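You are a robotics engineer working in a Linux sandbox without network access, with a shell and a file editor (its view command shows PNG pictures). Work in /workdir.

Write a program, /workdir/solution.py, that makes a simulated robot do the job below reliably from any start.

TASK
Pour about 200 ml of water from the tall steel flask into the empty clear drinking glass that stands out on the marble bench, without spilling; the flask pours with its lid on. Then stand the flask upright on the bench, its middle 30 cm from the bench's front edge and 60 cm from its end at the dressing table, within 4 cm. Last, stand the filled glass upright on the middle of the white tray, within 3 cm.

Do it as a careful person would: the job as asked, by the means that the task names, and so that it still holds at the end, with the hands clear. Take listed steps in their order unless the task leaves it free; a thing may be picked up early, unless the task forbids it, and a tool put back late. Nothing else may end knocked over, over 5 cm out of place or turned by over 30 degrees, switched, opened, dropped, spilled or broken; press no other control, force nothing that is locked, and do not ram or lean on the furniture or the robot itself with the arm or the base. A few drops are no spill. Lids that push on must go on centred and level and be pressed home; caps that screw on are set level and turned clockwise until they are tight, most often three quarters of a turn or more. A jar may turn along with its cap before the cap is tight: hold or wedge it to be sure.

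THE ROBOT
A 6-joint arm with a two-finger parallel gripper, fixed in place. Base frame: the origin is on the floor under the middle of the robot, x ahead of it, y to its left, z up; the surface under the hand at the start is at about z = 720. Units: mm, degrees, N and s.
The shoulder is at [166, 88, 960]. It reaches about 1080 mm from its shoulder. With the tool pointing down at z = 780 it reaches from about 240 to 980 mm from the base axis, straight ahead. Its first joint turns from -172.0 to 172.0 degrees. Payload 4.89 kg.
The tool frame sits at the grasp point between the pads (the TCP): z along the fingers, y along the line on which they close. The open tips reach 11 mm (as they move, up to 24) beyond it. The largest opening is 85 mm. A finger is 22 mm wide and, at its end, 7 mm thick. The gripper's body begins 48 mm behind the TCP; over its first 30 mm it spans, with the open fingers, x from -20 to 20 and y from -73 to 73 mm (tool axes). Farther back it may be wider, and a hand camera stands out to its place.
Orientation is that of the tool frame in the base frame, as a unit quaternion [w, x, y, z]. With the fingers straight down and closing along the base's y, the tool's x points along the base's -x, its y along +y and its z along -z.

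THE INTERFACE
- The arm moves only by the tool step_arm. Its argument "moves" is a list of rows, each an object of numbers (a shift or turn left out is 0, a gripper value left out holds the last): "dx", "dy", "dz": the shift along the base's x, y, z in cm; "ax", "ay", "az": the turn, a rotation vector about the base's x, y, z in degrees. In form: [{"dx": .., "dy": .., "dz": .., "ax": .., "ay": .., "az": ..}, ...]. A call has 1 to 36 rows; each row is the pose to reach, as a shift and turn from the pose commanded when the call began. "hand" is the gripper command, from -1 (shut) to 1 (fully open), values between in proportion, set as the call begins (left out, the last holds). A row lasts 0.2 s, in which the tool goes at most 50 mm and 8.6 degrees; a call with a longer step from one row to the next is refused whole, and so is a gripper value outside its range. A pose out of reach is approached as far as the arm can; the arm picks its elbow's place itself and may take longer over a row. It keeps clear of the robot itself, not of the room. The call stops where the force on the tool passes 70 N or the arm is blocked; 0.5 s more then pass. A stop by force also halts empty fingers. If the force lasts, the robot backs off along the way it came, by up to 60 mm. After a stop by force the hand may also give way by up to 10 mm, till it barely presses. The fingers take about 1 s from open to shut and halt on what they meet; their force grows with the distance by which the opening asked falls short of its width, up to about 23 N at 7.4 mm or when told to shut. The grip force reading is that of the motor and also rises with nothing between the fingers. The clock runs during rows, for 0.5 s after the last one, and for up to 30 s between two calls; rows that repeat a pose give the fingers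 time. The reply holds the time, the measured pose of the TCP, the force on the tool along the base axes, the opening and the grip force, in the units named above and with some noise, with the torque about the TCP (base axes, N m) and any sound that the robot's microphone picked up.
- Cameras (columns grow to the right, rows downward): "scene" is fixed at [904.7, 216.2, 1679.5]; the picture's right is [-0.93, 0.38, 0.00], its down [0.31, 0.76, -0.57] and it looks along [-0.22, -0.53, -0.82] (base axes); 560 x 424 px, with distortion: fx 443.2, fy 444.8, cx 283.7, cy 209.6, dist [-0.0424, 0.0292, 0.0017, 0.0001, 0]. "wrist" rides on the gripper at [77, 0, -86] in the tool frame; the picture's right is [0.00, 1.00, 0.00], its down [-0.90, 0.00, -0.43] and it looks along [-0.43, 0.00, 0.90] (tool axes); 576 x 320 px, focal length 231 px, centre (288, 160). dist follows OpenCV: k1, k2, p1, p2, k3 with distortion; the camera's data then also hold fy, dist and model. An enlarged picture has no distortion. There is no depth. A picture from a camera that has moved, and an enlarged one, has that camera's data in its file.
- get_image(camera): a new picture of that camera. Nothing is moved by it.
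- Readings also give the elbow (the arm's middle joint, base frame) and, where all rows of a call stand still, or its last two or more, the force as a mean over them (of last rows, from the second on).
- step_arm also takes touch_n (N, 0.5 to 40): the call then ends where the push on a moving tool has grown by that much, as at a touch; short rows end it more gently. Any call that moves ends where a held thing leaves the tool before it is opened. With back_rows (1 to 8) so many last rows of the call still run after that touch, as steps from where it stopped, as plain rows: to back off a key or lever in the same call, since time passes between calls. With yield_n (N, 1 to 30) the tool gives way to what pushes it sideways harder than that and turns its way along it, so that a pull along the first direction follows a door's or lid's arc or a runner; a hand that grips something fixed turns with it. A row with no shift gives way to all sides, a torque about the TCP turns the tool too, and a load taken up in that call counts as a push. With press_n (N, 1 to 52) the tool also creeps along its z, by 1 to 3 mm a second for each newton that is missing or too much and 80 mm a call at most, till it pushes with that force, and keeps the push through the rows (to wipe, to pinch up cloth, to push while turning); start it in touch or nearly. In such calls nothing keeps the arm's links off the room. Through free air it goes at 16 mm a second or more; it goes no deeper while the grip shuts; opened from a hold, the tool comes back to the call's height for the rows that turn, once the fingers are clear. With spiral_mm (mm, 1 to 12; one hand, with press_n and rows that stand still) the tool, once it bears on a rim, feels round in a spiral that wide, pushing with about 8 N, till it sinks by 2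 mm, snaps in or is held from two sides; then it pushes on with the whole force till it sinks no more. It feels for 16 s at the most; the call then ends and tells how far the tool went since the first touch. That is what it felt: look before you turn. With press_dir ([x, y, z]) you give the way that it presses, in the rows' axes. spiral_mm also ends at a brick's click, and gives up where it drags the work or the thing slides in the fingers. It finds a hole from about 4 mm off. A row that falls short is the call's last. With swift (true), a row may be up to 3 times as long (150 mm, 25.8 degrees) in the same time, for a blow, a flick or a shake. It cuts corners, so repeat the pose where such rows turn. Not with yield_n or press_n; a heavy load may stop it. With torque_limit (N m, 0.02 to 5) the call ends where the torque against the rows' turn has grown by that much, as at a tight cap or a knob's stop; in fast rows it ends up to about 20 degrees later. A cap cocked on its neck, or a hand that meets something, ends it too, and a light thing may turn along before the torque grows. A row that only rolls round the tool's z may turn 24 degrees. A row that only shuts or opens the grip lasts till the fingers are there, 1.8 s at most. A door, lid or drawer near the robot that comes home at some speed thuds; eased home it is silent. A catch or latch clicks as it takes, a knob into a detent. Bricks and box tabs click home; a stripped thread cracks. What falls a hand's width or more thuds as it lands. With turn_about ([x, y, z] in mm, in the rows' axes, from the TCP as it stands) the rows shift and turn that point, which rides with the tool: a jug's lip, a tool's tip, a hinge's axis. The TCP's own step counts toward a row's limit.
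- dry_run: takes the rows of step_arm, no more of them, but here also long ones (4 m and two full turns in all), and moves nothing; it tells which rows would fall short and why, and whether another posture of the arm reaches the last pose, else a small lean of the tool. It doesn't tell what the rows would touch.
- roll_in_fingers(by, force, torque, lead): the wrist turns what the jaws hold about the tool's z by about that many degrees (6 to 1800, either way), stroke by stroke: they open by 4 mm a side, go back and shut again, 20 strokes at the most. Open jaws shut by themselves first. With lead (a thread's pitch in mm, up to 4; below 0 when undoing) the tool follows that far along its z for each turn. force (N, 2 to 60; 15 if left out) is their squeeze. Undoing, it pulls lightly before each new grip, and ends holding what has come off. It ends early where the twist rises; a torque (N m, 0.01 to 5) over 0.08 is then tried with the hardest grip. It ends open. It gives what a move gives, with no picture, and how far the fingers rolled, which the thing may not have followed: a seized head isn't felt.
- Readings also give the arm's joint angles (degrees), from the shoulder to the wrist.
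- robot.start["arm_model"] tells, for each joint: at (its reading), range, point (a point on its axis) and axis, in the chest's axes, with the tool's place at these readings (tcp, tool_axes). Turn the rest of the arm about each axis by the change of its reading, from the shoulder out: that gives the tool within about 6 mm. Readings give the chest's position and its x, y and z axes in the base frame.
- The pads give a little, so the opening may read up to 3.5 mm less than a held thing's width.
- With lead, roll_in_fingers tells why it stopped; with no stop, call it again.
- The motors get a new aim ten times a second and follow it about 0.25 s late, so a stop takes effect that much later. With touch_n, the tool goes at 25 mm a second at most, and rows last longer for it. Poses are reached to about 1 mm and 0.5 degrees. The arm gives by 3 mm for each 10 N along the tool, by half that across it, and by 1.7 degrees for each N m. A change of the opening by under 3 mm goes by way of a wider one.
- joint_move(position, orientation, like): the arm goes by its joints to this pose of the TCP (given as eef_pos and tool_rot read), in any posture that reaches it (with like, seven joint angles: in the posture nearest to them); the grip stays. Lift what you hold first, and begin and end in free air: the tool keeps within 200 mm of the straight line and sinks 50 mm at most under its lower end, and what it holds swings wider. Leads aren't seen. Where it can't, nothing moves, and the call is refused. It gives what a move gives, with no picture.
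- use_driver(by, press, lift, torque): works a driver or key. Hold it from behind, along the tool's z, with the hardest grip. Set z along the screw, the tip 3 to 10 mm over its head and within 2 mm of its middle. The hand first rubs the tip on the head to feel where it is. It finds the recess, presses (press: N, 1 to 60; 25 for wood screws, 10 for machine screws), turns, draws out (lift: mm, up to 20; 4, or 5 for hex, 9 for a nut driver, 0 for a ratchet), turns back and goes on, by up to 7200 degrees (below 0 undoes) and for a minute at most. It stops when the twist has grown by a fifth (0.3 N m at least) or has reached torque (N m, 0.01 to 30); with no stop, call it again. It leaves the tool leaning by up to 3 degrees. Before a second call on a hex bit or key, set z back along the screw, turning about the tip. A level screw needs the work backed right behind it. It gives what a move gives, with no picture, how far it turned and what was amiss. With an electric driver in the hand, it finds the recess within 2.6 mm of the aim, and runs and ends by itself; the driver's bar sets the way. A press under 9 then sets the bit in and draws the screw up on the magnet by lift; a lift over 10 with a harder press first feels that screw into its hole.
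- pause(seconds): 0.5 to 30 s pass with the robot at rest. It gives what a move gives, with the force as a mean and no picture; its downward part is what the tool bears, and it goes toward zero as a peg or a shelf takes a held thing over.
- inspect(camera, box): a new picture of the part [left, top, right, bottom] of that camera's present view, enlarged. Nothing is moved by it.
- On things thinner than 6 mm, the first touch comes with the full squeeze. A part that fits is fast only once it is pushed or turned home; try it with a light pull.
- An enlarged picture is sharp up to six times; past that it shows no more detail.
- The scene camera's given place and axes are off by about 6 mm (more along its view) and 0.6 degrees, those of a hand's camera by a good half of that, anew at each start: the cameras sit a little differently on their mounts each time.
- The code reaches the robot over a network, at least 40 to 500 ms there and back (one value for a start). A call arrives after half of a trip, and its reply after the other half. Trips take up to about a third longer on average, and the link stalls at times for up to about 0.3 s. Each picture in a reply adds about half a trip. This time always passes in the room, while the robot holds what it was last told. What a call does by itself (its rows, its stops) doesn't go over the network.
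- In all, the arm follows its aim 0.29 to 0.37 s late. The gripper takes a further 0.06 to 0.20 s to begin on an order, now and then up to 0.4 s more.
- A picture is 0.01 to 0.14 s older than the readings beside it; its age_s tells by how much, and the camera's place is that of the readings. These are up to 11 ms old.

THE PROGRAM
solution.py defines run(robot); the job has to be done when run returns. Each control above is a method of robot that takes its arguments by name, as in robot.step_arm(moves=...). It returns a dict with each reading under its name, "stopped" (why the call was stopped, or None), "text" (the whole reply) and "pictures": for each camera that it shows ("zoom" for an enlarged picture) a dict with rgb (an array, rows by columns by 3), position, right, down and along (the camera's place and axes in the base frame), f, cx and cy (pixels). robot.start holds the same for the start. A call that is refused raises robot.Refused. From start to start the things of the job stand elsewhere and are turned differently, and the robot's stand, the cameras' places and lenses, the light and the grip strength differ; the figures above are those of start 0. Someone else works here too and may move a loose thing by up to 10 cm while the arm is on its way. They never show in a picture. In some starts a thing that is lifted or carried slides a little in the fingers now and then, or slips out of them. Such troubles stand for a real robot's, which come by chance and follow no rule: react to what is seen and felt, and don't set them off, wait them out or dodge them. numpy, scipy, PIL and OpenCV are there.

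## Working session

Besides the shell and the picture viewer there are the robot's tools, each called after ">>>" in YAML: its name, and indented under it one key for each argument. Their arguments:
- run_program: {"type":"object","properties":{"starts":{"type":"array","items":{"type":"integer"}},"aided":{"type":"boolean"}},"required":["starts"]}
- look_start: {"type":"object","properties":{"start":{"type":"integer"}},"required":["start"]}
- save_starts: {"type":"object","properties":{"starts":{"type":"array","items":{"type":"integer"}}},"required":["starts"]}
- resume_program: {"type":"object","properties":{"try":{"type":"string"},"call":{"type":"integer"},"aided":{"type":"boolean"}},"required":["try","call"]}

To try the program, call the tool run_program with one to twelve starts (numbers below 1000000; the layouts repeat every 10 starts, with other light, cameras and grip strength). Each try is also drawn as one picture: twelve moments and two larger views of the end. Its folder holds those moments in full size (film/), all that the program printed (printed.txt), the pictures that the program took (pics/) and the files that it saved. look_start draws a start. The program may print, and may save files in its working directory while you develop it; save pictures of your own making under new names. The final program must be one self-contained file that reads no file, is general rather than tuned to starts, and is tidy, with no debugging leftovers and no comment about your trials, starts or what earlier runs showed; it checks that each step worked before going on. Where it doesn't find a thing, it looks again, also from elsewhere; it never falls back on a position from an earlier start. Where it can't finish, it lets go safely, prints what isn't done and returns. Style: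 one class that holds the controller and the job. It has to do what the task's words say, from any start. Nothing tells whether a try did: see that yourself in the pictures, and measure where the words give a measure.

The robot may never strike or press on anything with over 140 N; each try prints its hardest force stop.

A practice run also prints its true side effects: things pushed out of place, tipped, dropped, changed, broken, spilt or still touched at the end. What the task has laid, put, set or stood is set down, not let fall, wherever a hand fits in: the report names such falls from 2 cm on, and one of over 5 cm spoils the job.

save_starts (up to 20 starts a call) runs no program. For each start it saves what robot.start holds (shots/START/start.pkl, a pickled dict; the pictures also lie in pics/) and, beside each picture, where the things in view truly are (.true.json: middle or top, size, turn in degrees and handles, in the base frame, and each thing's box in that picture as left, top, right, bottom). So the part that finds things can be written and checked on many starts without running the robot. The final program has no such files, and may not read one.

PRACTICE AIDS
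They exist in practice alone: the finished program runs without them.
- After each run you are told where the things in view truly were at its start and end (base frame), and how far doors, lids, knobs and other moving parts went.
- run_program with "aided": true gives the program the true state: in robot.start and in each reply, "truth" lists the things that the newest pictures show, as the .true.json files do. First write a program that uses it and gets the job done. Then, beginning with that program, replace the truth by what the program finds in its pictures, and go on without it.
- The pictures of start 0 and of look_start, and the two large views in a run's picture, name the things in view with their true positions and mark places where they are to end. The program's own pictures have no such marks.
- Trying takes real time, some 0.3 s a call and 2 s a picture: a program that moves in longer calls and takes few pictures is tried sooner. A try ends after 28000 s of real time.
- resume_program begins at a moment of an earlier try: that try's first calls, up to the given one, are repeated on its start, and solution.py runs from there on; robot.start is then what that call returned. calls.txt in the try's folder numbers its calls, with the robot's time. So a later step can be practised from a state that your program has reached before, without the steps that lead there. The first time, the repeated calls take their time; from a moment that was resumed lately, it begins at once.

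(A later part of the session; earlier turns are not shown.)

>>> run_program:
  starts: [50,51,52,53,54,55,56,57,58,59]
  aided: true

```text
start 50: the program ran to its end; ended at 509 s after 183 calls; force stops 0; side effects: none; picture: runs/021_start50/film.png
truly, at the start (base frame, mm): steel flask middle [631.0, -515.0, 866.0], turned 167.0 degrees; drinking glass middle [739.0, -122.0, 786.0], turned -9.0 degrees; marble bench top [605.0, -456.0, 720.0], turned -135.0 degrees; white tray middle [1027.0, -339.0, 729.0], turned -152.0 degrees; flask lid middle [646.0, -519.0, 1012.0], turned 167.0 degrees
truly, at the end (base frame, mm): steel flask middle [542.0, -404.0, 866.0], turned -120.0 degrees; drinking glass middle [739.0, -121.0, 786.0], turned -8.0 degrees; white tray middle [1027.0, -339.0, 729.0], turned -152.0 degrees; flask lid middle [550.0, -391.0, 1012.0], turned -120.0 degrees
truly, parts that move: middle chest drawer slides from 0 (shut) to 343 (open) mm: 0 at the start, 0 to 0 on the way, 0 at the end
Stopped, because there is no free way for the glass. Not done: standing the glass on the tray, checking the flask's place.
calls 183 t 509.1

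start 51: the program ran to its end; ended at 560 s after 205 calls; force stops 0; side effects: none; picture: runs/021_start51/film.png
truly, at the start (base frame, mm): steel flask middle [605.0, -434.0, 866.0], turned 165.0 degrees; drinking glass middle [698.0, -145.0, 786.0], turned 58.0 degrees; white tray middle [879.0, -300.0, 729.0], turned -134.0 degrees
truly, at the end (base frame, mm): steel flask middle [499.0, -503.0, 866.0], turned -115.0 degrees; drinking glass middle [880.0, -303.0, 790.0], turned 47.0 degrees; marble bench top [569.0, -562.0, 720.0], turned -135.0 degrees; white tray middle [879.0, -300.0, 729.0], turned -134.0 degrees; flask lid middle [506.0, -489.0, 1012.0], turned -115.0 degrees
Done: 194 ml poured, the flask at its place, the glass on the tray.
calls 205 t 556.9

start 52: the program ran to its end; ended at 237 s after 91 calls; force stops 0; side effects: none; picture: runs/021_start52/film.png
truly, at the start (base frame, mm): steel flask middle [533.0, -567.0, 866.0], turned 136.0 degrees; drinking glass middle [629.0, -124.0, 786.0], turned -145.0 degrees; marble bench top [534.0, -456.0, 720.0], turned -135.0 degrees; white tray middle [838.0, -262.0, 729.0], turned 31.0 degrees; flask lid middle [544.0, -578.0, 1012.0], turned 136.0 degrees
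truly, at the end (base frame, mm): steel flask middle [502.0, -575.0, 866.0], turned 176.0 degrees; drinking glass middle [629.0, -124.0, 786.0], turned -145.0 degrees; marble bench top [534.0, -456.0, 720.0], turned -135.0 degrees; white tray middle [838.0, -262.0, 729.0], turned 31.0 degrees; flask lid middle [518.0, -576.0, 1012.0], turned 176.0 degrees
Stopped, because the arm was stopped on its way. Not done: pouring the water, standing the flask at its place, standing the glass on the tray, checking the flask's place.
calls 91 t 236.7

start 53: the program ran to its end; ended at 175 s after 69 calls; force stops 0; side effects: none; picture: runs/021_start53/film.png
truly, at the start (base frame, mm): steel flask middle [636.0, -682.0, 866.0], turned -170.0 degrees; drinking glass middle [660.0, -290.0, 786.0], turned 6.0 degrees; marble bench top [605.0, -527.0, 720.0], turned -135.0 degrees; white tray middle [998.0, -433.0, 729.0], turned -150.0 degrees
truly, at the end (base frame, mm): steel flask middle [635.0, -685.0, 866.0], turned -168.0 degrees; drinking glass middle [660.0, -290.0, 786.0], turned 6.0 degrees; marble bench top [605.0, -527.0, 720.0], turned -135.0 degrees; white tray middle [998.0, -433.0, 729.0], turned -150.0 degrees; flask lid middle [651.0, -682.0, 1012.0], turned -168.0 degrees
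Stopped, because the arm was stopped on its way. Not done: pouring the water, standing the flask at its place, standing the glass on the tray, checking the flask's place.
calls 68 t 175.3

start 54: the program ran to its end; ended at 168 s after 66 calls; force stops 0; side effects: none; picture: runs/021_start54/film.png
truly, at the start (base frame, mm): steel flask middle [828.0, -388.0, 866.0], turned -124.0 degrees; drinking glass middle [530.0, -164.0, 786.0], turned 93.0 degrees; marble bench top [700.0, -395.0, 720.0], turned -90.0 degrees; white tray middle [907.0, 67.0, 729.0], turned -10.0 degrees; flask lid middle [837.0, -375.0, 1012.0], turned -124.0 degrees
truly, at the end (base frame, mm): steel flask middle [827.0, -388.0, 866.0], turned -124.0 degrees; drinking glass middle [530.0, -164.0, 786.0], turned 93.0 degrees; marble bench top [700.0, -395.0, 720.0], turned -90.0 degrees; white tray middle [907.0, 67.0, 729.0], turned -10.0 degrees; flask lid middle [836.0, -375.0, 1012.0], turned -124.0 degrees
Stopped, because the arm was stopped on its way. Not done: pouring the water, standing the flask at its place, standing the glass on the tray, checking the flask's place.
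calls 65 t 168.4

start 55: the program ran to its end; ended at 527 s after 208 calls; force stops 0; side effects: none; picture: runs/021_start55/film.png
truly, at the start (base frame, mm): steel flask middle [871.0, -251.0, 866.0], turned 156.0 degrees; drinking glass middle [478.0, -28.0, 786.0], turned 171.0 degrees; marble bench top [600.0, -295.0, 720.0], turned -90.0 degrees; white tray middle [821.0, 78.0, 729.0], turned -147.0 degrees; flask lid middle [885.0, -257.0, 1012.0], turned 156.0 degrees
truly, at the end (base frame, mm): steel flask middle [517.0, -279.0, 866.0], turned 35.0 degrees; drinking glass middle [821.0, 81.0, 790.0], turned 80.0 degrees; marble bench top [600.0, -295.0, 720.0], turned -90.0 degrees; white tray middle [821.0, 78.0, 729.0], turned -147.0 degrees; flask lid middle [504.0, -288.0, 1012.0], turned 35.0 degrees
Done: 203 ml poured, the flask at its place, the glass on the tray.
calls 208 t 525.0

start 56: the program ran to its end; ended at 590 s after 226 calls; force stops 0; side effects: none; picture: runs/021_start56/film.png
truly, at the start (base frame, mm): steel flask middle [824.0, -569.0, 866.0], turned -75.0 degrees; drinking glass middle [660.0, -117.0, 786.0], turned 101.0 degrees; marble bench top [605.0, -456.0, 720.0], turned -135.0 degrees; white tray middle [933.0, -270.0, 729.0], turned -131.0 degrees
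truly, at the end (base frame, mm): steel flask middle [545.0, -399.0, 866.0], turned -55.0 degrees; drinking glass middle [933.0, -271.0, 790.0], turned 81.0 degrees; marble bench top [605.0, -456.0, 720.0], turned -135.0 degrees; white tray middle [933.0, -270.0, 729.0], turned -131.0 degrees; flask lid middle [536.0, -387.0, 1012.0], turned -55.0 degrees
truly, parts that move: middle chest drawer slides from 0 (shut) to 343 (open) mm: 0 at the start, 0 to 0 on the way, 0 at the end
Done: 237 ml poured, the flask at its place, the glass on the tray.
calls 226 t 587.1

start 57: the program ran to its end; ended at 532 s after 206 calls; force stops 0; side effects: none; picture: runs/021_start57/film.png
truly, at the start (base frame, mm): steel flask middle [809.0, -357.0, 866.0], turned 138.0 degrees; drinking glass middle [507.0, 8.0, 786.0], turned 13.0 degrees; marble bench top [650.0, -245.0, 720.0], turned -90.0 degrees; white tray middle [910.0, 171.0, 729.0], turned -62.0 degrees
truly, at the end (base frame, mm): steel flask middle [572.0, -231.0, 866.0], turned 38.0 degrees; drinking glass middle [910.0, 171.0, 790.0], turned 20.0 degrees; white tray middle [910.0, 171.0, 729.0], turned -62.0 degrees; flask lid middle [560.0, -241.0, 1012.0], turned 38.0 degrees
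truly, parts that move: middle chest drawer slides from 0 (shut) to 343 (open) mm: 0 at the start, 0 to 0 on the way, 0 at the end
Done: 196 ml poured, the flask at its place, the glass on the tray.
calls 205 t 529.8

start 58: the program ran to its end; ended at 426 s after 130 calls; force stops 0; side effects: none; picture: runs/021_start58/film.png
truly, at the start (base frame, mm): steel flask middle [473.0, -631.0, 866.0], turned -119.0 degrees; drinking glass middle [671.0, -227.0, 786.0], turned 104.0 degrees; marble bench top [569.0, -562.0, 720.0], turned -135.0 degrees; white tray middle [945.0, -237.0, 729.0], turned -134.0 degrees
truly, at the end (base frame, mm): steel flask middle [464.0, -643.0, 866.0], turned -114.0 degrees; drinking glass middle [671.0, -227.0, 786.0], turned 104.0 degrees; marble bench top [569.0, -562.0, 720.0], turned -135.0 degrees; white tray middle [945.0, -237.0, 729.0], turned -134.0 degrees; flask lid middle [470.0, -629.0, 1012.0], turned -114.0 degrees
Stopped, because the arm was stopped on its way. Not done: standing the flask at its place, standing the glass on the tray, checking the flask's place.
calls 129 t 426.1

start 59: the program ran to its end; ended at 523 s after 212 calls; force stops 0; side effects: none; picture: runs/021_start59/film.png
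truly, at the start (base frame, mm): steel flask middle [879.0, 212.0, 866.0], turned 125.0 degrees; drinking glass middle [607.0, 185.0, 786.0], turned 94.0 degrees; marble bench top [845.0, 145.0, 720.0], turned -45.0 degrees; white tray middle [700.0, 557.0, 729.0], turned -83.0 degrees; flask lid middle [887.0, 199.0, 1012.0], turned 125.0 degrees
truly, at the end (base frame, mm): steel flask middle [771.0, 101.0, 866.0], turned 117.0 degrees; drinking glass middle [698.0, 558.0, 790.0], turned 124.0 degrees; marble bench top [845.0, 145.0, 720.0], turned -45.0 degrees; white tray middle [700.0, 557.0, 729.0], turned -83.0 degrees; flask lid middle [778.0, 87.0, 1012.0], turned 117.0 degrees
Done: 206 ml poured, the flask at its place, the glass on the tray.
calls 212 t 522.3
```

```bash
cd /workdir && for s in 52 53 54 58; do echo "== $s"; grep -E "NUDGE" runs/021_start$s/log.txt; grep -B9 -A3 -m1 "SHORT" runs/021_start$s/log.txt | grep -v "look " | cut -c1-420; done
```

```text
== 52
!! NUDGE flask [-31.4  60. ] False
!! NUDGE glass [  5.7 -40.3] False
#72 t174 step_arm 10  p [439.8, -578.8, 1146.4] F [-0.2, -0.5, -18.8] M [-0.06, 1.27, 0.0] w 75.2 q5 -132 q6 88  
#73 t178 step_arm 17  p [499.0, -259.0, 1146.5] F [0.8, -1.0, -17.5] M [-0.81, 1.0, 0.0] w 75.2 q5 -117 q6 88  
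#74 t180 step_arm 3  p [498.0, -257.1, 1094.2] F [0.4, 0.5, -17.6] M [-0.78, 1.01, 0.01] w 75.2 q5 -117 q6 88  
      find glass [ 629.3 -124.4    0. ] near [ 633.9 -164.9    0. ] score 0.71/1.00 cpu 0.1 ('err', array([ 0.3, -0.4,  0. ]))
<< glass_stays False
>> search ('glass',)
#76 t182 step_arm 3  p [501.2, -259.3, 1146.2] F [0.8, -0.1, -17.8] M [-0.81, 1.01, 0.0] w 75.2 q5 -117 q6 88  
#77 t188 step_arm 29  p [327.5, -255.0, 1186.6] F [-0.6, -0.8, -17.3] M [-1.12, -0.57, 0.01] w 75.2 q5 35 q6 87  
SHORT of [ 309.8 -240.7 1190.    20.     0.    90. ] model [[-110.5  -11.8   -0.   114.5   12.7   40.5   90. ]] real [-107.6, -10.7, 0.0, 114.2, 13.3, 35.2, 87.3] t: 188.2
eef_pos: [327.5, -255.0, 1186.6]
tool_rot: [-0.561, 0.579, -0.404, 0.431]
contact_force: [-0.6, -0.8, -17.3]
== 53
!! NUDGE flask [-33.5  16.5] False
!! NUDGE glass [57.  60.4] False
#51 t118 step_arm 3  p [601.4, -344.2, 1094.5] F [-0.2, 0.2, -17.8] M [-0.77, 0.79, 0.0] w 75.0 q5 -99 q6 88  
      find glass [ 660.2 -291.2    0. ] near [ 716.9 -229.7    0. ] score 0.19/0.39 cpu 0.1 ('err', array([ 0.2, -1.2,  0. ]))
<< glass_stays False
>> search ('glass',)
#53 t120 step_arm 3  p [601.3, -344.9, 1146.2] F [-0.1, -0.1, -18.5] M [-0.84, 0.76, -0.03] w 75.0 q5 -99 q6 88  
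#54 t124 step_arm 18  p [399.1, -72.4, 1186.2] F [0.6, -0.9, -18.1] M [-0.95, 0.57, -0.01] w 75.0 q5 -109 q6 88  
#57 t132 step_arm 31  p [357.4, -305.2, 1186.5] F [-0.5, 0.4, -17.7] M [-1.11, -0.12, -0.02] w 75.0 q5 14 q6 87  
SHORT of [ 320.2 -291.2 1190.    -0.     0.    90. ] model [[-113.8  -17.2   -0.   118.3   11.2   23.8   90. ]] real [-105.9, -15.4, 0.0, 117.8, 11.7, 13.5, 87.1] t: 131.6
eef_pos: [357.4, -305.2, 1186.5]
tool_rot: [-0.48, 0.499, -0.5, 0.52]
contact_force: [-0.5, 0.4, -17.7]
== 54
!! NUDGE flask [ 38.8 -32.8] False
!! NUDGE glass [-49.6  -5.7] False
#49 t114 step_arm 10  p [799.8, -443.8, 1147.8] F [0.1, -0.2, -17.8] M [-1.09, 0.53, -0.01] w 74.9 q5 -82 q6 88  
#50 t119 step_arm 21  p [410.9, -318.1, 1148.6] F [-0.5, 1.0, -17.5] M [-1.06, 0.48, 0.03] w 74.9 q5 -32 q6 88  
#51 t121 step_arm 3  p [412.2, -317.2, 1094.7] F [-0.2, -1.0, -18.4] M [-1.06, 0.5, 0.02] w 74.9 q5 -33 q6 88  
      find glass [ 530.4 -163.9    0. ] near [ 480.4 -169.3    0. ] score 0.69/1.00 cpu 0.1 ('err', array([0.4, 0.1, 0. ]))
<< glass_stays False
>> search ('glass',)
#53 t123 step_arm 3  p [412.7, -316.9, 1147.3] F [0.1, -0.2, -18.3] M [-1.1, 0.44, -0.05] w 74.9 q5 -33 q6 88  
#54 t125 step_arm 17  p [354.0, -307.3, 1160.0] F [0.3, -0.3, -17.9] M [-1.16, 0.21, 0.04] w 74.9 q5 3 q6 86  
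SHORT of [ 210.9 -280.2 1190.    20.     0.    90. ] model [[-123.1   -4.7   -0.   108.5   13.8   53.1   90. ]] real [-108.5, -23.4, 0.0, 126.7, 11.4, 2.6, 85.9] t: 124.8
eef_pos: [354.0, -307.3, 1160.0]
tool_rot: [-0.416, 0.436, -0.556, 0.573]
contact_force: [0.3, -0.3, -17.9]
== 58
!! NUDGE flask [43.4 40.8] True
      find glass [ 671.  -228.3    0. ] near [ 671.  -227.7    0. ] score 0.61/1.00 cpu 0.2 ('err', array([ 0. , -1.3,  0. ]))
<< still_there True
#104 t348 step_arm 10 {'touch_n': 4.0} p [481.1, -557.4, 1133.5] F [0.2, -0.3, -16.0] M [-0.77, 0.34, 0.01] w 84.1 q5 -40 q6 87 STOP stopped in row 2: the force on the tool changed by as much as was aske 
#105 t349 step_arm 1  p [480.6, -558.7, 1151.0] F [-0.4, 0.0, -15.7] M [-0.81, 0.28, 0.0] w 84.1 q5 -40 q6 87  
>> search ('glass',)
#106 t357 step_arm 35  p [409.1, -10.8, 1189.4] F [0.5, -0.5, -15.9] M [-0.73, 0.44, -0.02] w 84.1 q5 -134 q6 86  
#109 t364 step_arm 23  p [706.1, -240.7, 1189.6] F [-0.1, -0.2, -15.8] M [-0.9, 0.18, 0.01] w 84.1 q5 -72 q6 87  
#110 t369 step_arm 23  p [361.6, -264.2, 1187.9] F [0.3, -0.3, -15.0] M [-0.84, -0.12, 0.0] w 84.1 q5 16 q6 85  
SHORT of [ 331.  -228.3 1190.     0.     0.    90. ] model [[-118.4  -28.4   -0.   124.8    6.4   28.4   90. ]] real [-107.7, -21.9, 0.0, 121.9, 8.5, 15.5, 85.1] t: 369.4
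eef_pos: [361.6, -264.2, 1187.9]
tool_rot: [-0.477, 0.504, -0.493, 0.525]
contact_force: [0.3, -0.3, -15.0]
```

```bash
cd /workdir && for s in 50 56; do echo "== $s"; grep -E "NUDGE|>>|<<|find|SHORT" runs/021_start$s/log.txt | grep -v felt_lip | cut -c1-170; done; grep -E "look glass.*poured" runs/021_start56/log.txt | sed 's/.*real tilt/tilt/' | cut -c1-150
```

```text
== 50
      find flask [ 645.9 -517.6  168.2] near None score 5.26/9.96 cpu 3.5 ('err', array([0. , 0.9, 1.2]))
      find glass [ 738.6 -121.3    0. ] near None score 5.89/9.00 cpu 5.5 ('err', array([-0.4,  0.7,  0. ]))
      find tray [1026.1 -335.8  299.1] near None score 5.83/8.92 cpu 2.3 ('err', array([ -0.9,   3.2, 361.1]))
!! NUDGE flask [-86.3  30.4] False
!! NUDGE glass [69.3 36. ] False
<< plan_hook (1, 0)
>> take ('flask',)
      find flask [ 645.9 -516.9  168.2] near [ 559.6 -487.2  174.5] score 0.77/1.60 cpu 0.9 ('err', array([-0.1,  1.6,  1.2]))
>> search ('flask',)
      find flask [ 646.2 -516.9  168.2] near [ 645.9 -516.9  168.2] score 1.77/4.58 cpu 1.7 ('err', array([0.3, 1.6, 1.2]))
<< search None
<< still_there False
<< take False
<< plan_hook (1, 10)
<< plan_push (np.float64(39.64739875215645), (0.0, 88.0, 270.0, 12.5, 45.0, (35.0, 24.0)), 20.0)
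      find flask [ 645.5 -517.2  167.9] near [ 646.2 -516.9  168.2] score 0.83/1.60 cpu 0.9 ('err', array([-0.4,  1.2,  0.9]))
<< still_there True
      find flask [ 645.9 -518.3  167. ] near [ 645.5 -517.2  167.9] score 0.94/1.93 cpu 1.0 ('err', array([-0.1,  0.2,  0. ]))
<< still_there True
>> search ('flask',)
      find flask [ 635.2 -521.8  186.1] near [ 645.9 -518.3  182. ] score 1.83/3.95 cpu 1.8 ('err', array([ -0. ,   0.9, 361.1]))
<< search None
<< plan_hook (1, 0)
>> take ('flask',)
      find flask [ 634.2 -521.7  185.2] near [ 635.2 -521.8  186.1] score 0.65/1.20 cpu 0.7 ('err', array([ -1. ,   1. , 360.2]))
<< still_there True
      find flask [ 634.2 -521.7  185.2] near [ 634.2 -521.7  185.2] score 1.10/1.87 cpu 0.8 ('err', array([ -1. ,   1. , 360.2]))
<< still_there True
      find flask [ 634.3 -522.3  185.2] near [ 634.2 -521.7  185.2] score 0.86/1.59 cpu 0.9 ('err', array([ -0.9,   0.3, 360.2]))
<< still_there True
<< take True
<< plan_pour (np.float64(88.55555555555556), np.float64(30.0))
      find glass [ 738.7 -121.4    0. ] near [807.9 -85.3   0. ] score 0.68/1.00 cpu 0.1 ('err', array([-0.3,  0.6,  0. ]))
<< glass_stays False
>> search ('glass',)
      find glass [ 738.7 -121.3    0. ] near [ 738.7 -121.4    0. ] score 2.64/4.00 cpu 0.2 ('err', array([-0.3,  0.7,  0. ]))
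<< search None
<< plan_pour (np.float64(73.76230800368354), np.float64(10.0))
      find glass [ 738.7 -121.3    0. ] near [ 738.7 -121.3    0. ] score 0.72/1.00 cpu 0.1 ('err', array([-0.3,  0.7,  0. ]))
<< glass_stays True
      find glass [ 738.7 -121.3    0. ] near [ 738.7 -121.3    0. ] score 0.72/1.00 cpu 0.1 ('err', array([-0.3,  0.7,  0. ]))
<< glass_stays True
      find glass [ 738.7 -121.3    0. ] near [ 738.7 -121.3    0. ] score 0.48/0.83 cpu 0.1 ('err', array([-0.3,  0.7,  0. ]))
<< glass_stays True
      find glass [ 738.7 -121.3    0. ] near [ 738.7 -121.3    0. ] score 0.48/0.83 cpu 0.1 ('err', array([-0.3,  0.7,  0. ]))
<< glass_stays True
      find glass [ 738.  -121.5    0. ] near [ 738.7 -121.3    0. ] score 0.48/0.86 cpu 0.1 ('err', array([-1. ,  0.5,  0. ]))
<< glass_stays True
      find glass [ 738.7 -121.3    0. ] near [ 738.7 -121.3    0. ] score 0.42/0.86 cpu 0.1 ('err', array([-0.3,  0.7,  0. ]))
<< glass_stays True
      find glass [ 738.7 -122.2    0. ] near [ 738.7 -121.3    0. ] score 0.43/0.86 cpu 0.1 ('err', array([-0.3, -0.2,  0. ]))
<< glass_stays True
      find glass [ 738.7 -121.3    0. ] near [ 738.7 -121.3    0. ] score 0.43/0.83 cpu 0.1 ('err', array([-0.3,  0.7,  0. ]))
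<< glass_stays True
      find glass [ 738.  -121.2    0. ] near [ 738.7 -121.3    0. ] score 0.45/0.83 cpu 0.1 ('err', array([-1. ,  0.8,  0. ]))
<< glass_stays True
      find glass [ 738.  -121.5    0. ] near [ 738.7 -121.3    0. ] score 0.46/0.83 cpu 0.1 ('err', array([-1. ,  0.5,  0. ]))
<< glass_stays True
      find glass [ 738.  -121.5    0. ] near [ 738.7 -121.3    0. ] score 0.46/0.83 cpu 0.1 ('err', array([-1. ,  0.5,  0. ]))
<< glass_stays True
      find glass [ 738.  -121.5    0. ] near [ 738.7 -121.3    0. ] score 0.41/0.81 cpu 0.1 ('err', array([-1. ,  0.5,  0. ]))
<< glass_stays True
<< plan_stand (45.0, array([ 549. , -381.8,  240. ]))
      find glass [ 738.7 -121.3    0. ] near [ 738.7 -121.3    0. ] score 0.68/1.00 cpu 0.1 ('err', array([-0.3,  0.7,  0. ]))
<< still_there True
      find glass [ 738.7 -121.3    0. ] near [ 738.7 -121.3    0. ] score 0.68/1.00 cpu 0.3 ('err', array([-0.3,  0.7,  0. ]))
<< still_there True
>> set_down ()
<< set_down None
      find flask [ 550.1 -391.4  238.8] near [ 549.  -381.8  240. ] score 0.75/1.66 cpu 0.8 ('err', array([  0.4,  -0.6, 358.8]))
<< still_there True
      find tray [1027.5 -337.2  299.1] near [1026.1 -335.8  299.1] score 0.70/1.02 cpu 0.1 ('err', array([  0.5,   1.8, 361.1]))
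<< still_there True
>> take ('glass',)
      find glass [ 738.7 -121.3    0. ] near [ 738.7 -121.3    0. ] score 0.77/1.14 cpu 0.1 ('err', array([-0.3,  0.7,  0. ]))
<< still_there True
      find glass [ 738.7 -121.3    0. ] near [ 738.7 -121.3    0. ] score 1.02/2.10 cpu 0.2 ('err', array([-0.3,  0.7,  0. ]))
<< still_there True
      find glass [ 738.7 -121.3    0. ] near [ 738.7 -121.3    0. ] score 0.94/2.10 cpu 0.2 ('err', array([-0.3,  0.7,  0. ]))
<< still_there True
<< take True
!! NUDGE tray [31.1 -8.1] False
<< plan_serve (np.float64(-45.0), array([1058.5, -345.3,  788. ,  340. ,   15. ,    0. ]))
>> set_down ()
<< set_down None
== 56
      find flask [ 820.8 -554.3  286.3] near None score 3.86/6.41 cpu 5.2 ('err', array([  0.7,  -0.1, 361.3]))
      find glass [ 661.2 -116.8    0. ] near None score 5.41/8.17 cpu 5.0 ('err', array([1.2, 0.2, 0. ]))
      find tray [ 933.  -268.7  137.9] near None score 5.95/7.94 cpu 1.8 ('err', array([  0. ,   1.3, 178.9]))
!! NUDGE flask [-64.8 -29.6] False
!! NUDGE glass [15.1 42.8] False
<< plan_hook (1, -40)
<< plan_push (np.float64(34.87248940851498), (180.0, 66.0, 281.0, 10.0, 25.0, (26.0, 40.0)), 20.0)
      find flask [ 820.9 -554.3  283.6] near [ 756.  -583.9  295.5] score 0.75/1.46 cpu 0.9 ('err', array([  0.9,  -0. , 358.6]))
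>> search ('flask',)
      find flask [ 821.6 -552.9  285.4] near [ 820.9 -554.3  283.6] score 0.89/2.04 cpu 1.7 ('err', array([  1.6,   1.4, 360.4]))
<< search None
<< still_there False
<< plan_hook (1, -30)
<< plan_push (45.0, (180.0, 66.0, 281.0, 10.0, 25.0, (26.0, 40.0)), 20.0)
      find flask [ 820.6 -553.2  284.2] near [ 821.6 -552.9  285.4] score 0.53/1.13 cpu 1.0 ('err', array([  0.5,   1. , 359.2]))
<< still_there True
      find flask [ 820.2 -557.4  284.5] near [ 820.6 -553.2  284.2] score 0.43/0.90 cpu 0.8 ('err', array([  0.2,  -3.2, 359.5]))
<< still_there True
>> search ('flask',)
      find flask [ 842.1 -543.1  257.3] near [ 820.2 -557.4  259.5] score 1.28/3.36 cpu 1.6 ('err', array([  1.9,  -0.1, 359.3]))
<< search None
<< plan_hook (1, -10)
<< plan_push (45.0, (180.0, 66.0, 281.0, 10.0, 25.0, (26.0, 40.0)), 20.0)
      find flask [ 841.7 -542.1  257.3] near [ 842.1 -543.1  257.3] score 0.61/1.11 cpu 1.0 ('err', array([  1.5,   1. , 359.3]))
<< still_there True
      find flask [ 841.  -543.1  247.3] near [ 841.7 -542.1  257.3] score 0.47/0.90 cpu 0.7 ('err', array([  0.8,  -0.1, 349.3]))
<< still_there True
>> search ('flask',)
      find flask [ 862.4 -542.1  234.1] near [ 841.  -543.1  232.3] score 1.73/3.69 cpu 1.7 ('err', array([  1.6,  -0.6, 359.1]))
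<< search None
<< plan_hook (1, 0)
>> take ('flask',)
      find flask [ 861.  -542.5  234.8] near [ 862.4 -542.1  234.1] score 0.79/1.49 cpu 0.8 ('err', array([  0.3,  -1. , 359.8]))
<< still_there True
      find flask [ 863.1 -543.9  232.7] near [ 861.  -542.5  234.8] score 0.83/1.59 cpu 0.9 ('err', array([  2.4,  -2.4, 357.7]))
<< still_there True
      find flask [ 863.1 -544.2  232.7] near [ 863.1 -543.9  232.7] score 0.79/1.43 cpu 0.6 ('err', array([  2.4,  -2.7, 357.7]))
<< still_there True
<< take True
<< plan_pour (np.float64(90.77777777777777), np.float64(330.0))
      find glass [ 661.6 -117.2    0. ] near [676.3 -74.    0. ] score 0.51/0.92 cpu 0.1 ('err', array([ 1.6, -0.2,  0. ]))
<< glass_stays False
>> search ('glass',)
      find glass [ 661.6 -117.2    0. ] near [ 661.6 -117.2    0. ] score 2.68/4.00 cpu 0.3 ('err', array([ 1.6, -0.2,  0. ]))
<< search None
<< plan_pour (np.float64(87.44444444444444), np.float64(60.0))
      find glass [ 661.6 -117.2    0. ] near [ 661.6 -117.2    0. ] score 0.71/1.00 cpu 0.1 ('err', array([ 1.6, -0.2,  0. ]))
<< glass_stays True
      find glass [ 661.6 -117.2    0. ] near [ 661.6 -117.2    0. ] score 0.72/1.00 cpu 0.1 ('err', array([ 1.6, -0.2,  0. ]))
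<< glass_stays True
      find glass [ 660.9 -117.9    0. ] near [ 661.6 -117.2    0. ] score 0.56/0.81 cpu 0.1 ('err', array([ 0.9, -0.9,  0. ]))
<< glass_stays True
      find glass [ 661.6 -116.9    0. ] near [ 661.6 -117.2    0. ] score 0.56/0.81 cpu 0.1 ('err', array([1.6, 0.1, 0. ]))
<< glass_stays True
      find glass [ 661.6 -116.9    0. ] near [ 661.6 -117.2    0. ] score 0.56/0.81 cpu 0.1 ('err', array([1.6, 0.1, 0. ]))
<< glass_stays True
      find glass [ 661.6 -116.9    0. ] near [ 661.6 -117.2    0. ] score 0.56/0.81 cpu 0.1 ('err', array([1.6, 0.1, 0. ]))
<< glass_stays True
      find glass [ 661.6 -117.2    0. ] near [ 661.6 -117.2    0. ] score 0.54/0.81 cpu 0.1 ('err', array([ 1.6, -0.2,  0. ]))
<< glass_stays True
      find glass [ 661.6 -117.2    0. ] near [ 661.6 -117.2    0. ] score 0.56/0.81 cpu 0.1 ('err', array([ 1.6, -0.2,  0. ]))
<< glass_stays True
      find glass [ 661.6 -117.2    0. ] near [ 661.6 -117.2    0. ] score 0.55/0.81 cpu 0.1 ('err', array([ 1.6, -0.2,  0. ]))
<< glass_stays True
<< plan_stand (np.float64(39.22976302512268), array([ 542. , -380.6,  300. ]))
      find glass [ 661.6 -117.2    0. ] near [ 661.6 -117.2    0. ] score 0.67/1.06 cpu 0.1 ('err', array([ 1.6, -0.2,  0. ]))
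<< still_there True
      find glass [ 661.6 -117.2    0. ] near [ 661.6 -117.2    0. ] score 0.68/1.00 cpu 0.1 ('err', array([ 1.6, -0.2,  0. ]))
<< still_there True
>> set_down ()
<< set_down None
      find flask [ 537.3 -386.1  305.2] near [ 542.  -380.6  300. ] score 0.82/1.76 cpu 0.8 ('err', array([  1.1,   0.3, 360.2]))
<< still_there True
      find tray [ 934.1 -268.7  138.8] near [ 933.  -268.7  137.9] score 1.05/1.67 cpu 0.1 ('err', array([  1.1,   1.3, 179.8]))
<< still_there True
>> take ('glass',)
      find glass [ 661.6 -117.2    0. ] near [ 661.6 -117.2    0. ] score 0.70/1.03 cpu 0.1 ('err', array([ 1.6, -0.2,  0. ]))
<< still_there True
      find glass [ 661.  -117.2    0. ] near [ 661.6 -117.2    0. ] score 1.01/2.10 cpu 0.2 ('err', array([ 1. , -0.2,  0. ]))
<< still_there True
      find glass [ 661.  -117.2    0. ] near [ 661.  -117.2    0. ] score 1.02/2.10 cpu 0.2 ('err', array([ 1. , -0.2,  0. ]))
<< still_there True
<< take True
!! NUDGE tray [-57.1 -76.2] False
<< plan_serve (np.float64(38.76806102021055), array([ 877. , -344.8,  788. ,  300. ,   15. ,    0. ]))
<< carry_glass True
      find tray [ 933.7 -271.2  138.8] near [ 877.  -344.8  129.3] score 0.46/0.67 cpu 0.2 ('err', array([  0.7,  -1.2, 179.8]))
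<< plan_serve (45.0, array([ 933.7, -271.2,  788. ,  320. ,   15. ,    0. ]))
<< carry_glass True
      find tray [ 933.7 -271.2  138.8] near [ 933.7 -271.2  138.8] score 0.39/0.52 cpu 0.1 ('err', array([  0.7,  -1.2, 179.8]))
<< bring_glass True
>> set_down ()
<< set_down None
>> search ('glass',)
      find glass [ 933.7 -270.4    0. ] near [ 933.7 -271.2    0. ] score 2.48/4.00 cpu 0.3 ('err', array([0.7, 0.6, 0. ]))
<< search None
      find tray [ 934.9 -270.5  138.8] near [ 933.7 -271.2  138.8] score 1.29/1.73 cpu 0.1 ('err', array([  1.9,  -0.5, 179.8]))
<< still_there True
      find flask [ 537.3 -386.1  305.5] near [ 537.3 -386.1  305.2] score 0.54/1.07 cpu 0.7 ('err', array([  1.1,   0.3, 360.5]))
<< still_there True
tilt 3.0 cmd 0.0 tip(tool) [-154.2  -75.9  -14.8] tip-rim: along 37.6 side -6.9 up 313.9 poured 0 glass [660.0, -117.0, 786.0] 0
tilt 3.9 cmd 0.0 tip(tool) [-154.7  -74.6  -14.4] tip-rim: along 155.2 side -351.7 up 402.8 poured 0 glass [660.0, -117.0, 786.0] 0
tilt 4.0 cmd 0.0 tip(tool) [-156.   -73.9  -12.8] tip-rim: along 154.9 side -352.5 up 402.6 poured 0 glass [660.0, -117.0, 786.0] 0
tilt 4.0 cmd 0.0 tip(tool) [-155.3  -74.   -12.9] tip-rim: along -8.3 side 1.0 up 311.6 poured 0 glass [660.0, -117.0, 786.0] 0
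tilt 60.4 cmd 60.0 tip(tool) [-155.6  -73.6  -15.6] tip-rim: along -10.7 side -0.6 up 63.1 poured 0 glass [660.0, -117.0, 786.0] 0
tilt 70.7 cmd 70.3 tip(tool) [-155.4  -73.8  -16.2] tip-rim: along -13.2 side 1.5 up 20.0 poured -2 glass [660.0, -117.0, 786.0] 0
tilt 71.4 cmd 71.3 tip(tool) [-155.2  -74.6  -17.5] tip-rim: along -11.8 side 0.6 up 20.7 poured -6 glass [660.0, -117.0, 786.0] 0
tilt 72.2 cmd 72.3 tip(tool) [-155.   -74.1  -18.5] tip-rim: along -12.8 side 0.5 up 21.3 poured -1 glass [660.0, -117.0, 786.0] 0
tilt 73.4 cmd 73.3 tip(tool) [-155.4  -74.6  -19. ] tip-rim: along -13.1 side 0.1 up 20.7 poured 84 glass [660.0, -117.0, 786.0] 0
tilt 74.4 cmd 74.3 tip(tool) [-155.3  -74.3  -19.9] tip-rim: along -12.6 side -0.5 up 20.6 poured 132 glass [660.0, -117.0, 786.0] 0
tilt 74.7 cmd 75.0 tip(tool) [-155.2  -74.4  -20.6] tip-rim: along -11.3 side -1.5 up 21.6 poured 153 glass [660.0, -117.0, 786.0] 0
tilt 75.3 cmd 75.5 tip(tool) [-155.5  -74.7  -20.6] tip-rim: along -12.1 side -0.4 up 21.4 poured 167 glass [660.0, -117.0, 786.0] 0
tilt 3.5 cmd 0.0 tip(tool) [-154.9  -75.2  -22.6] tip-rim: along -91.5 side -249.8 up 364.2 poured 237 glass [660.0, -117.0, 786.0] 0
tilt 3.7 cmd 0.0 tip(tool) [-155.2  -75.3  -22.6] tip-rim: along -92.9 side -250.8 up 178.1 poured 237 glass [660.0, -117.0, 786.0] 0
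```

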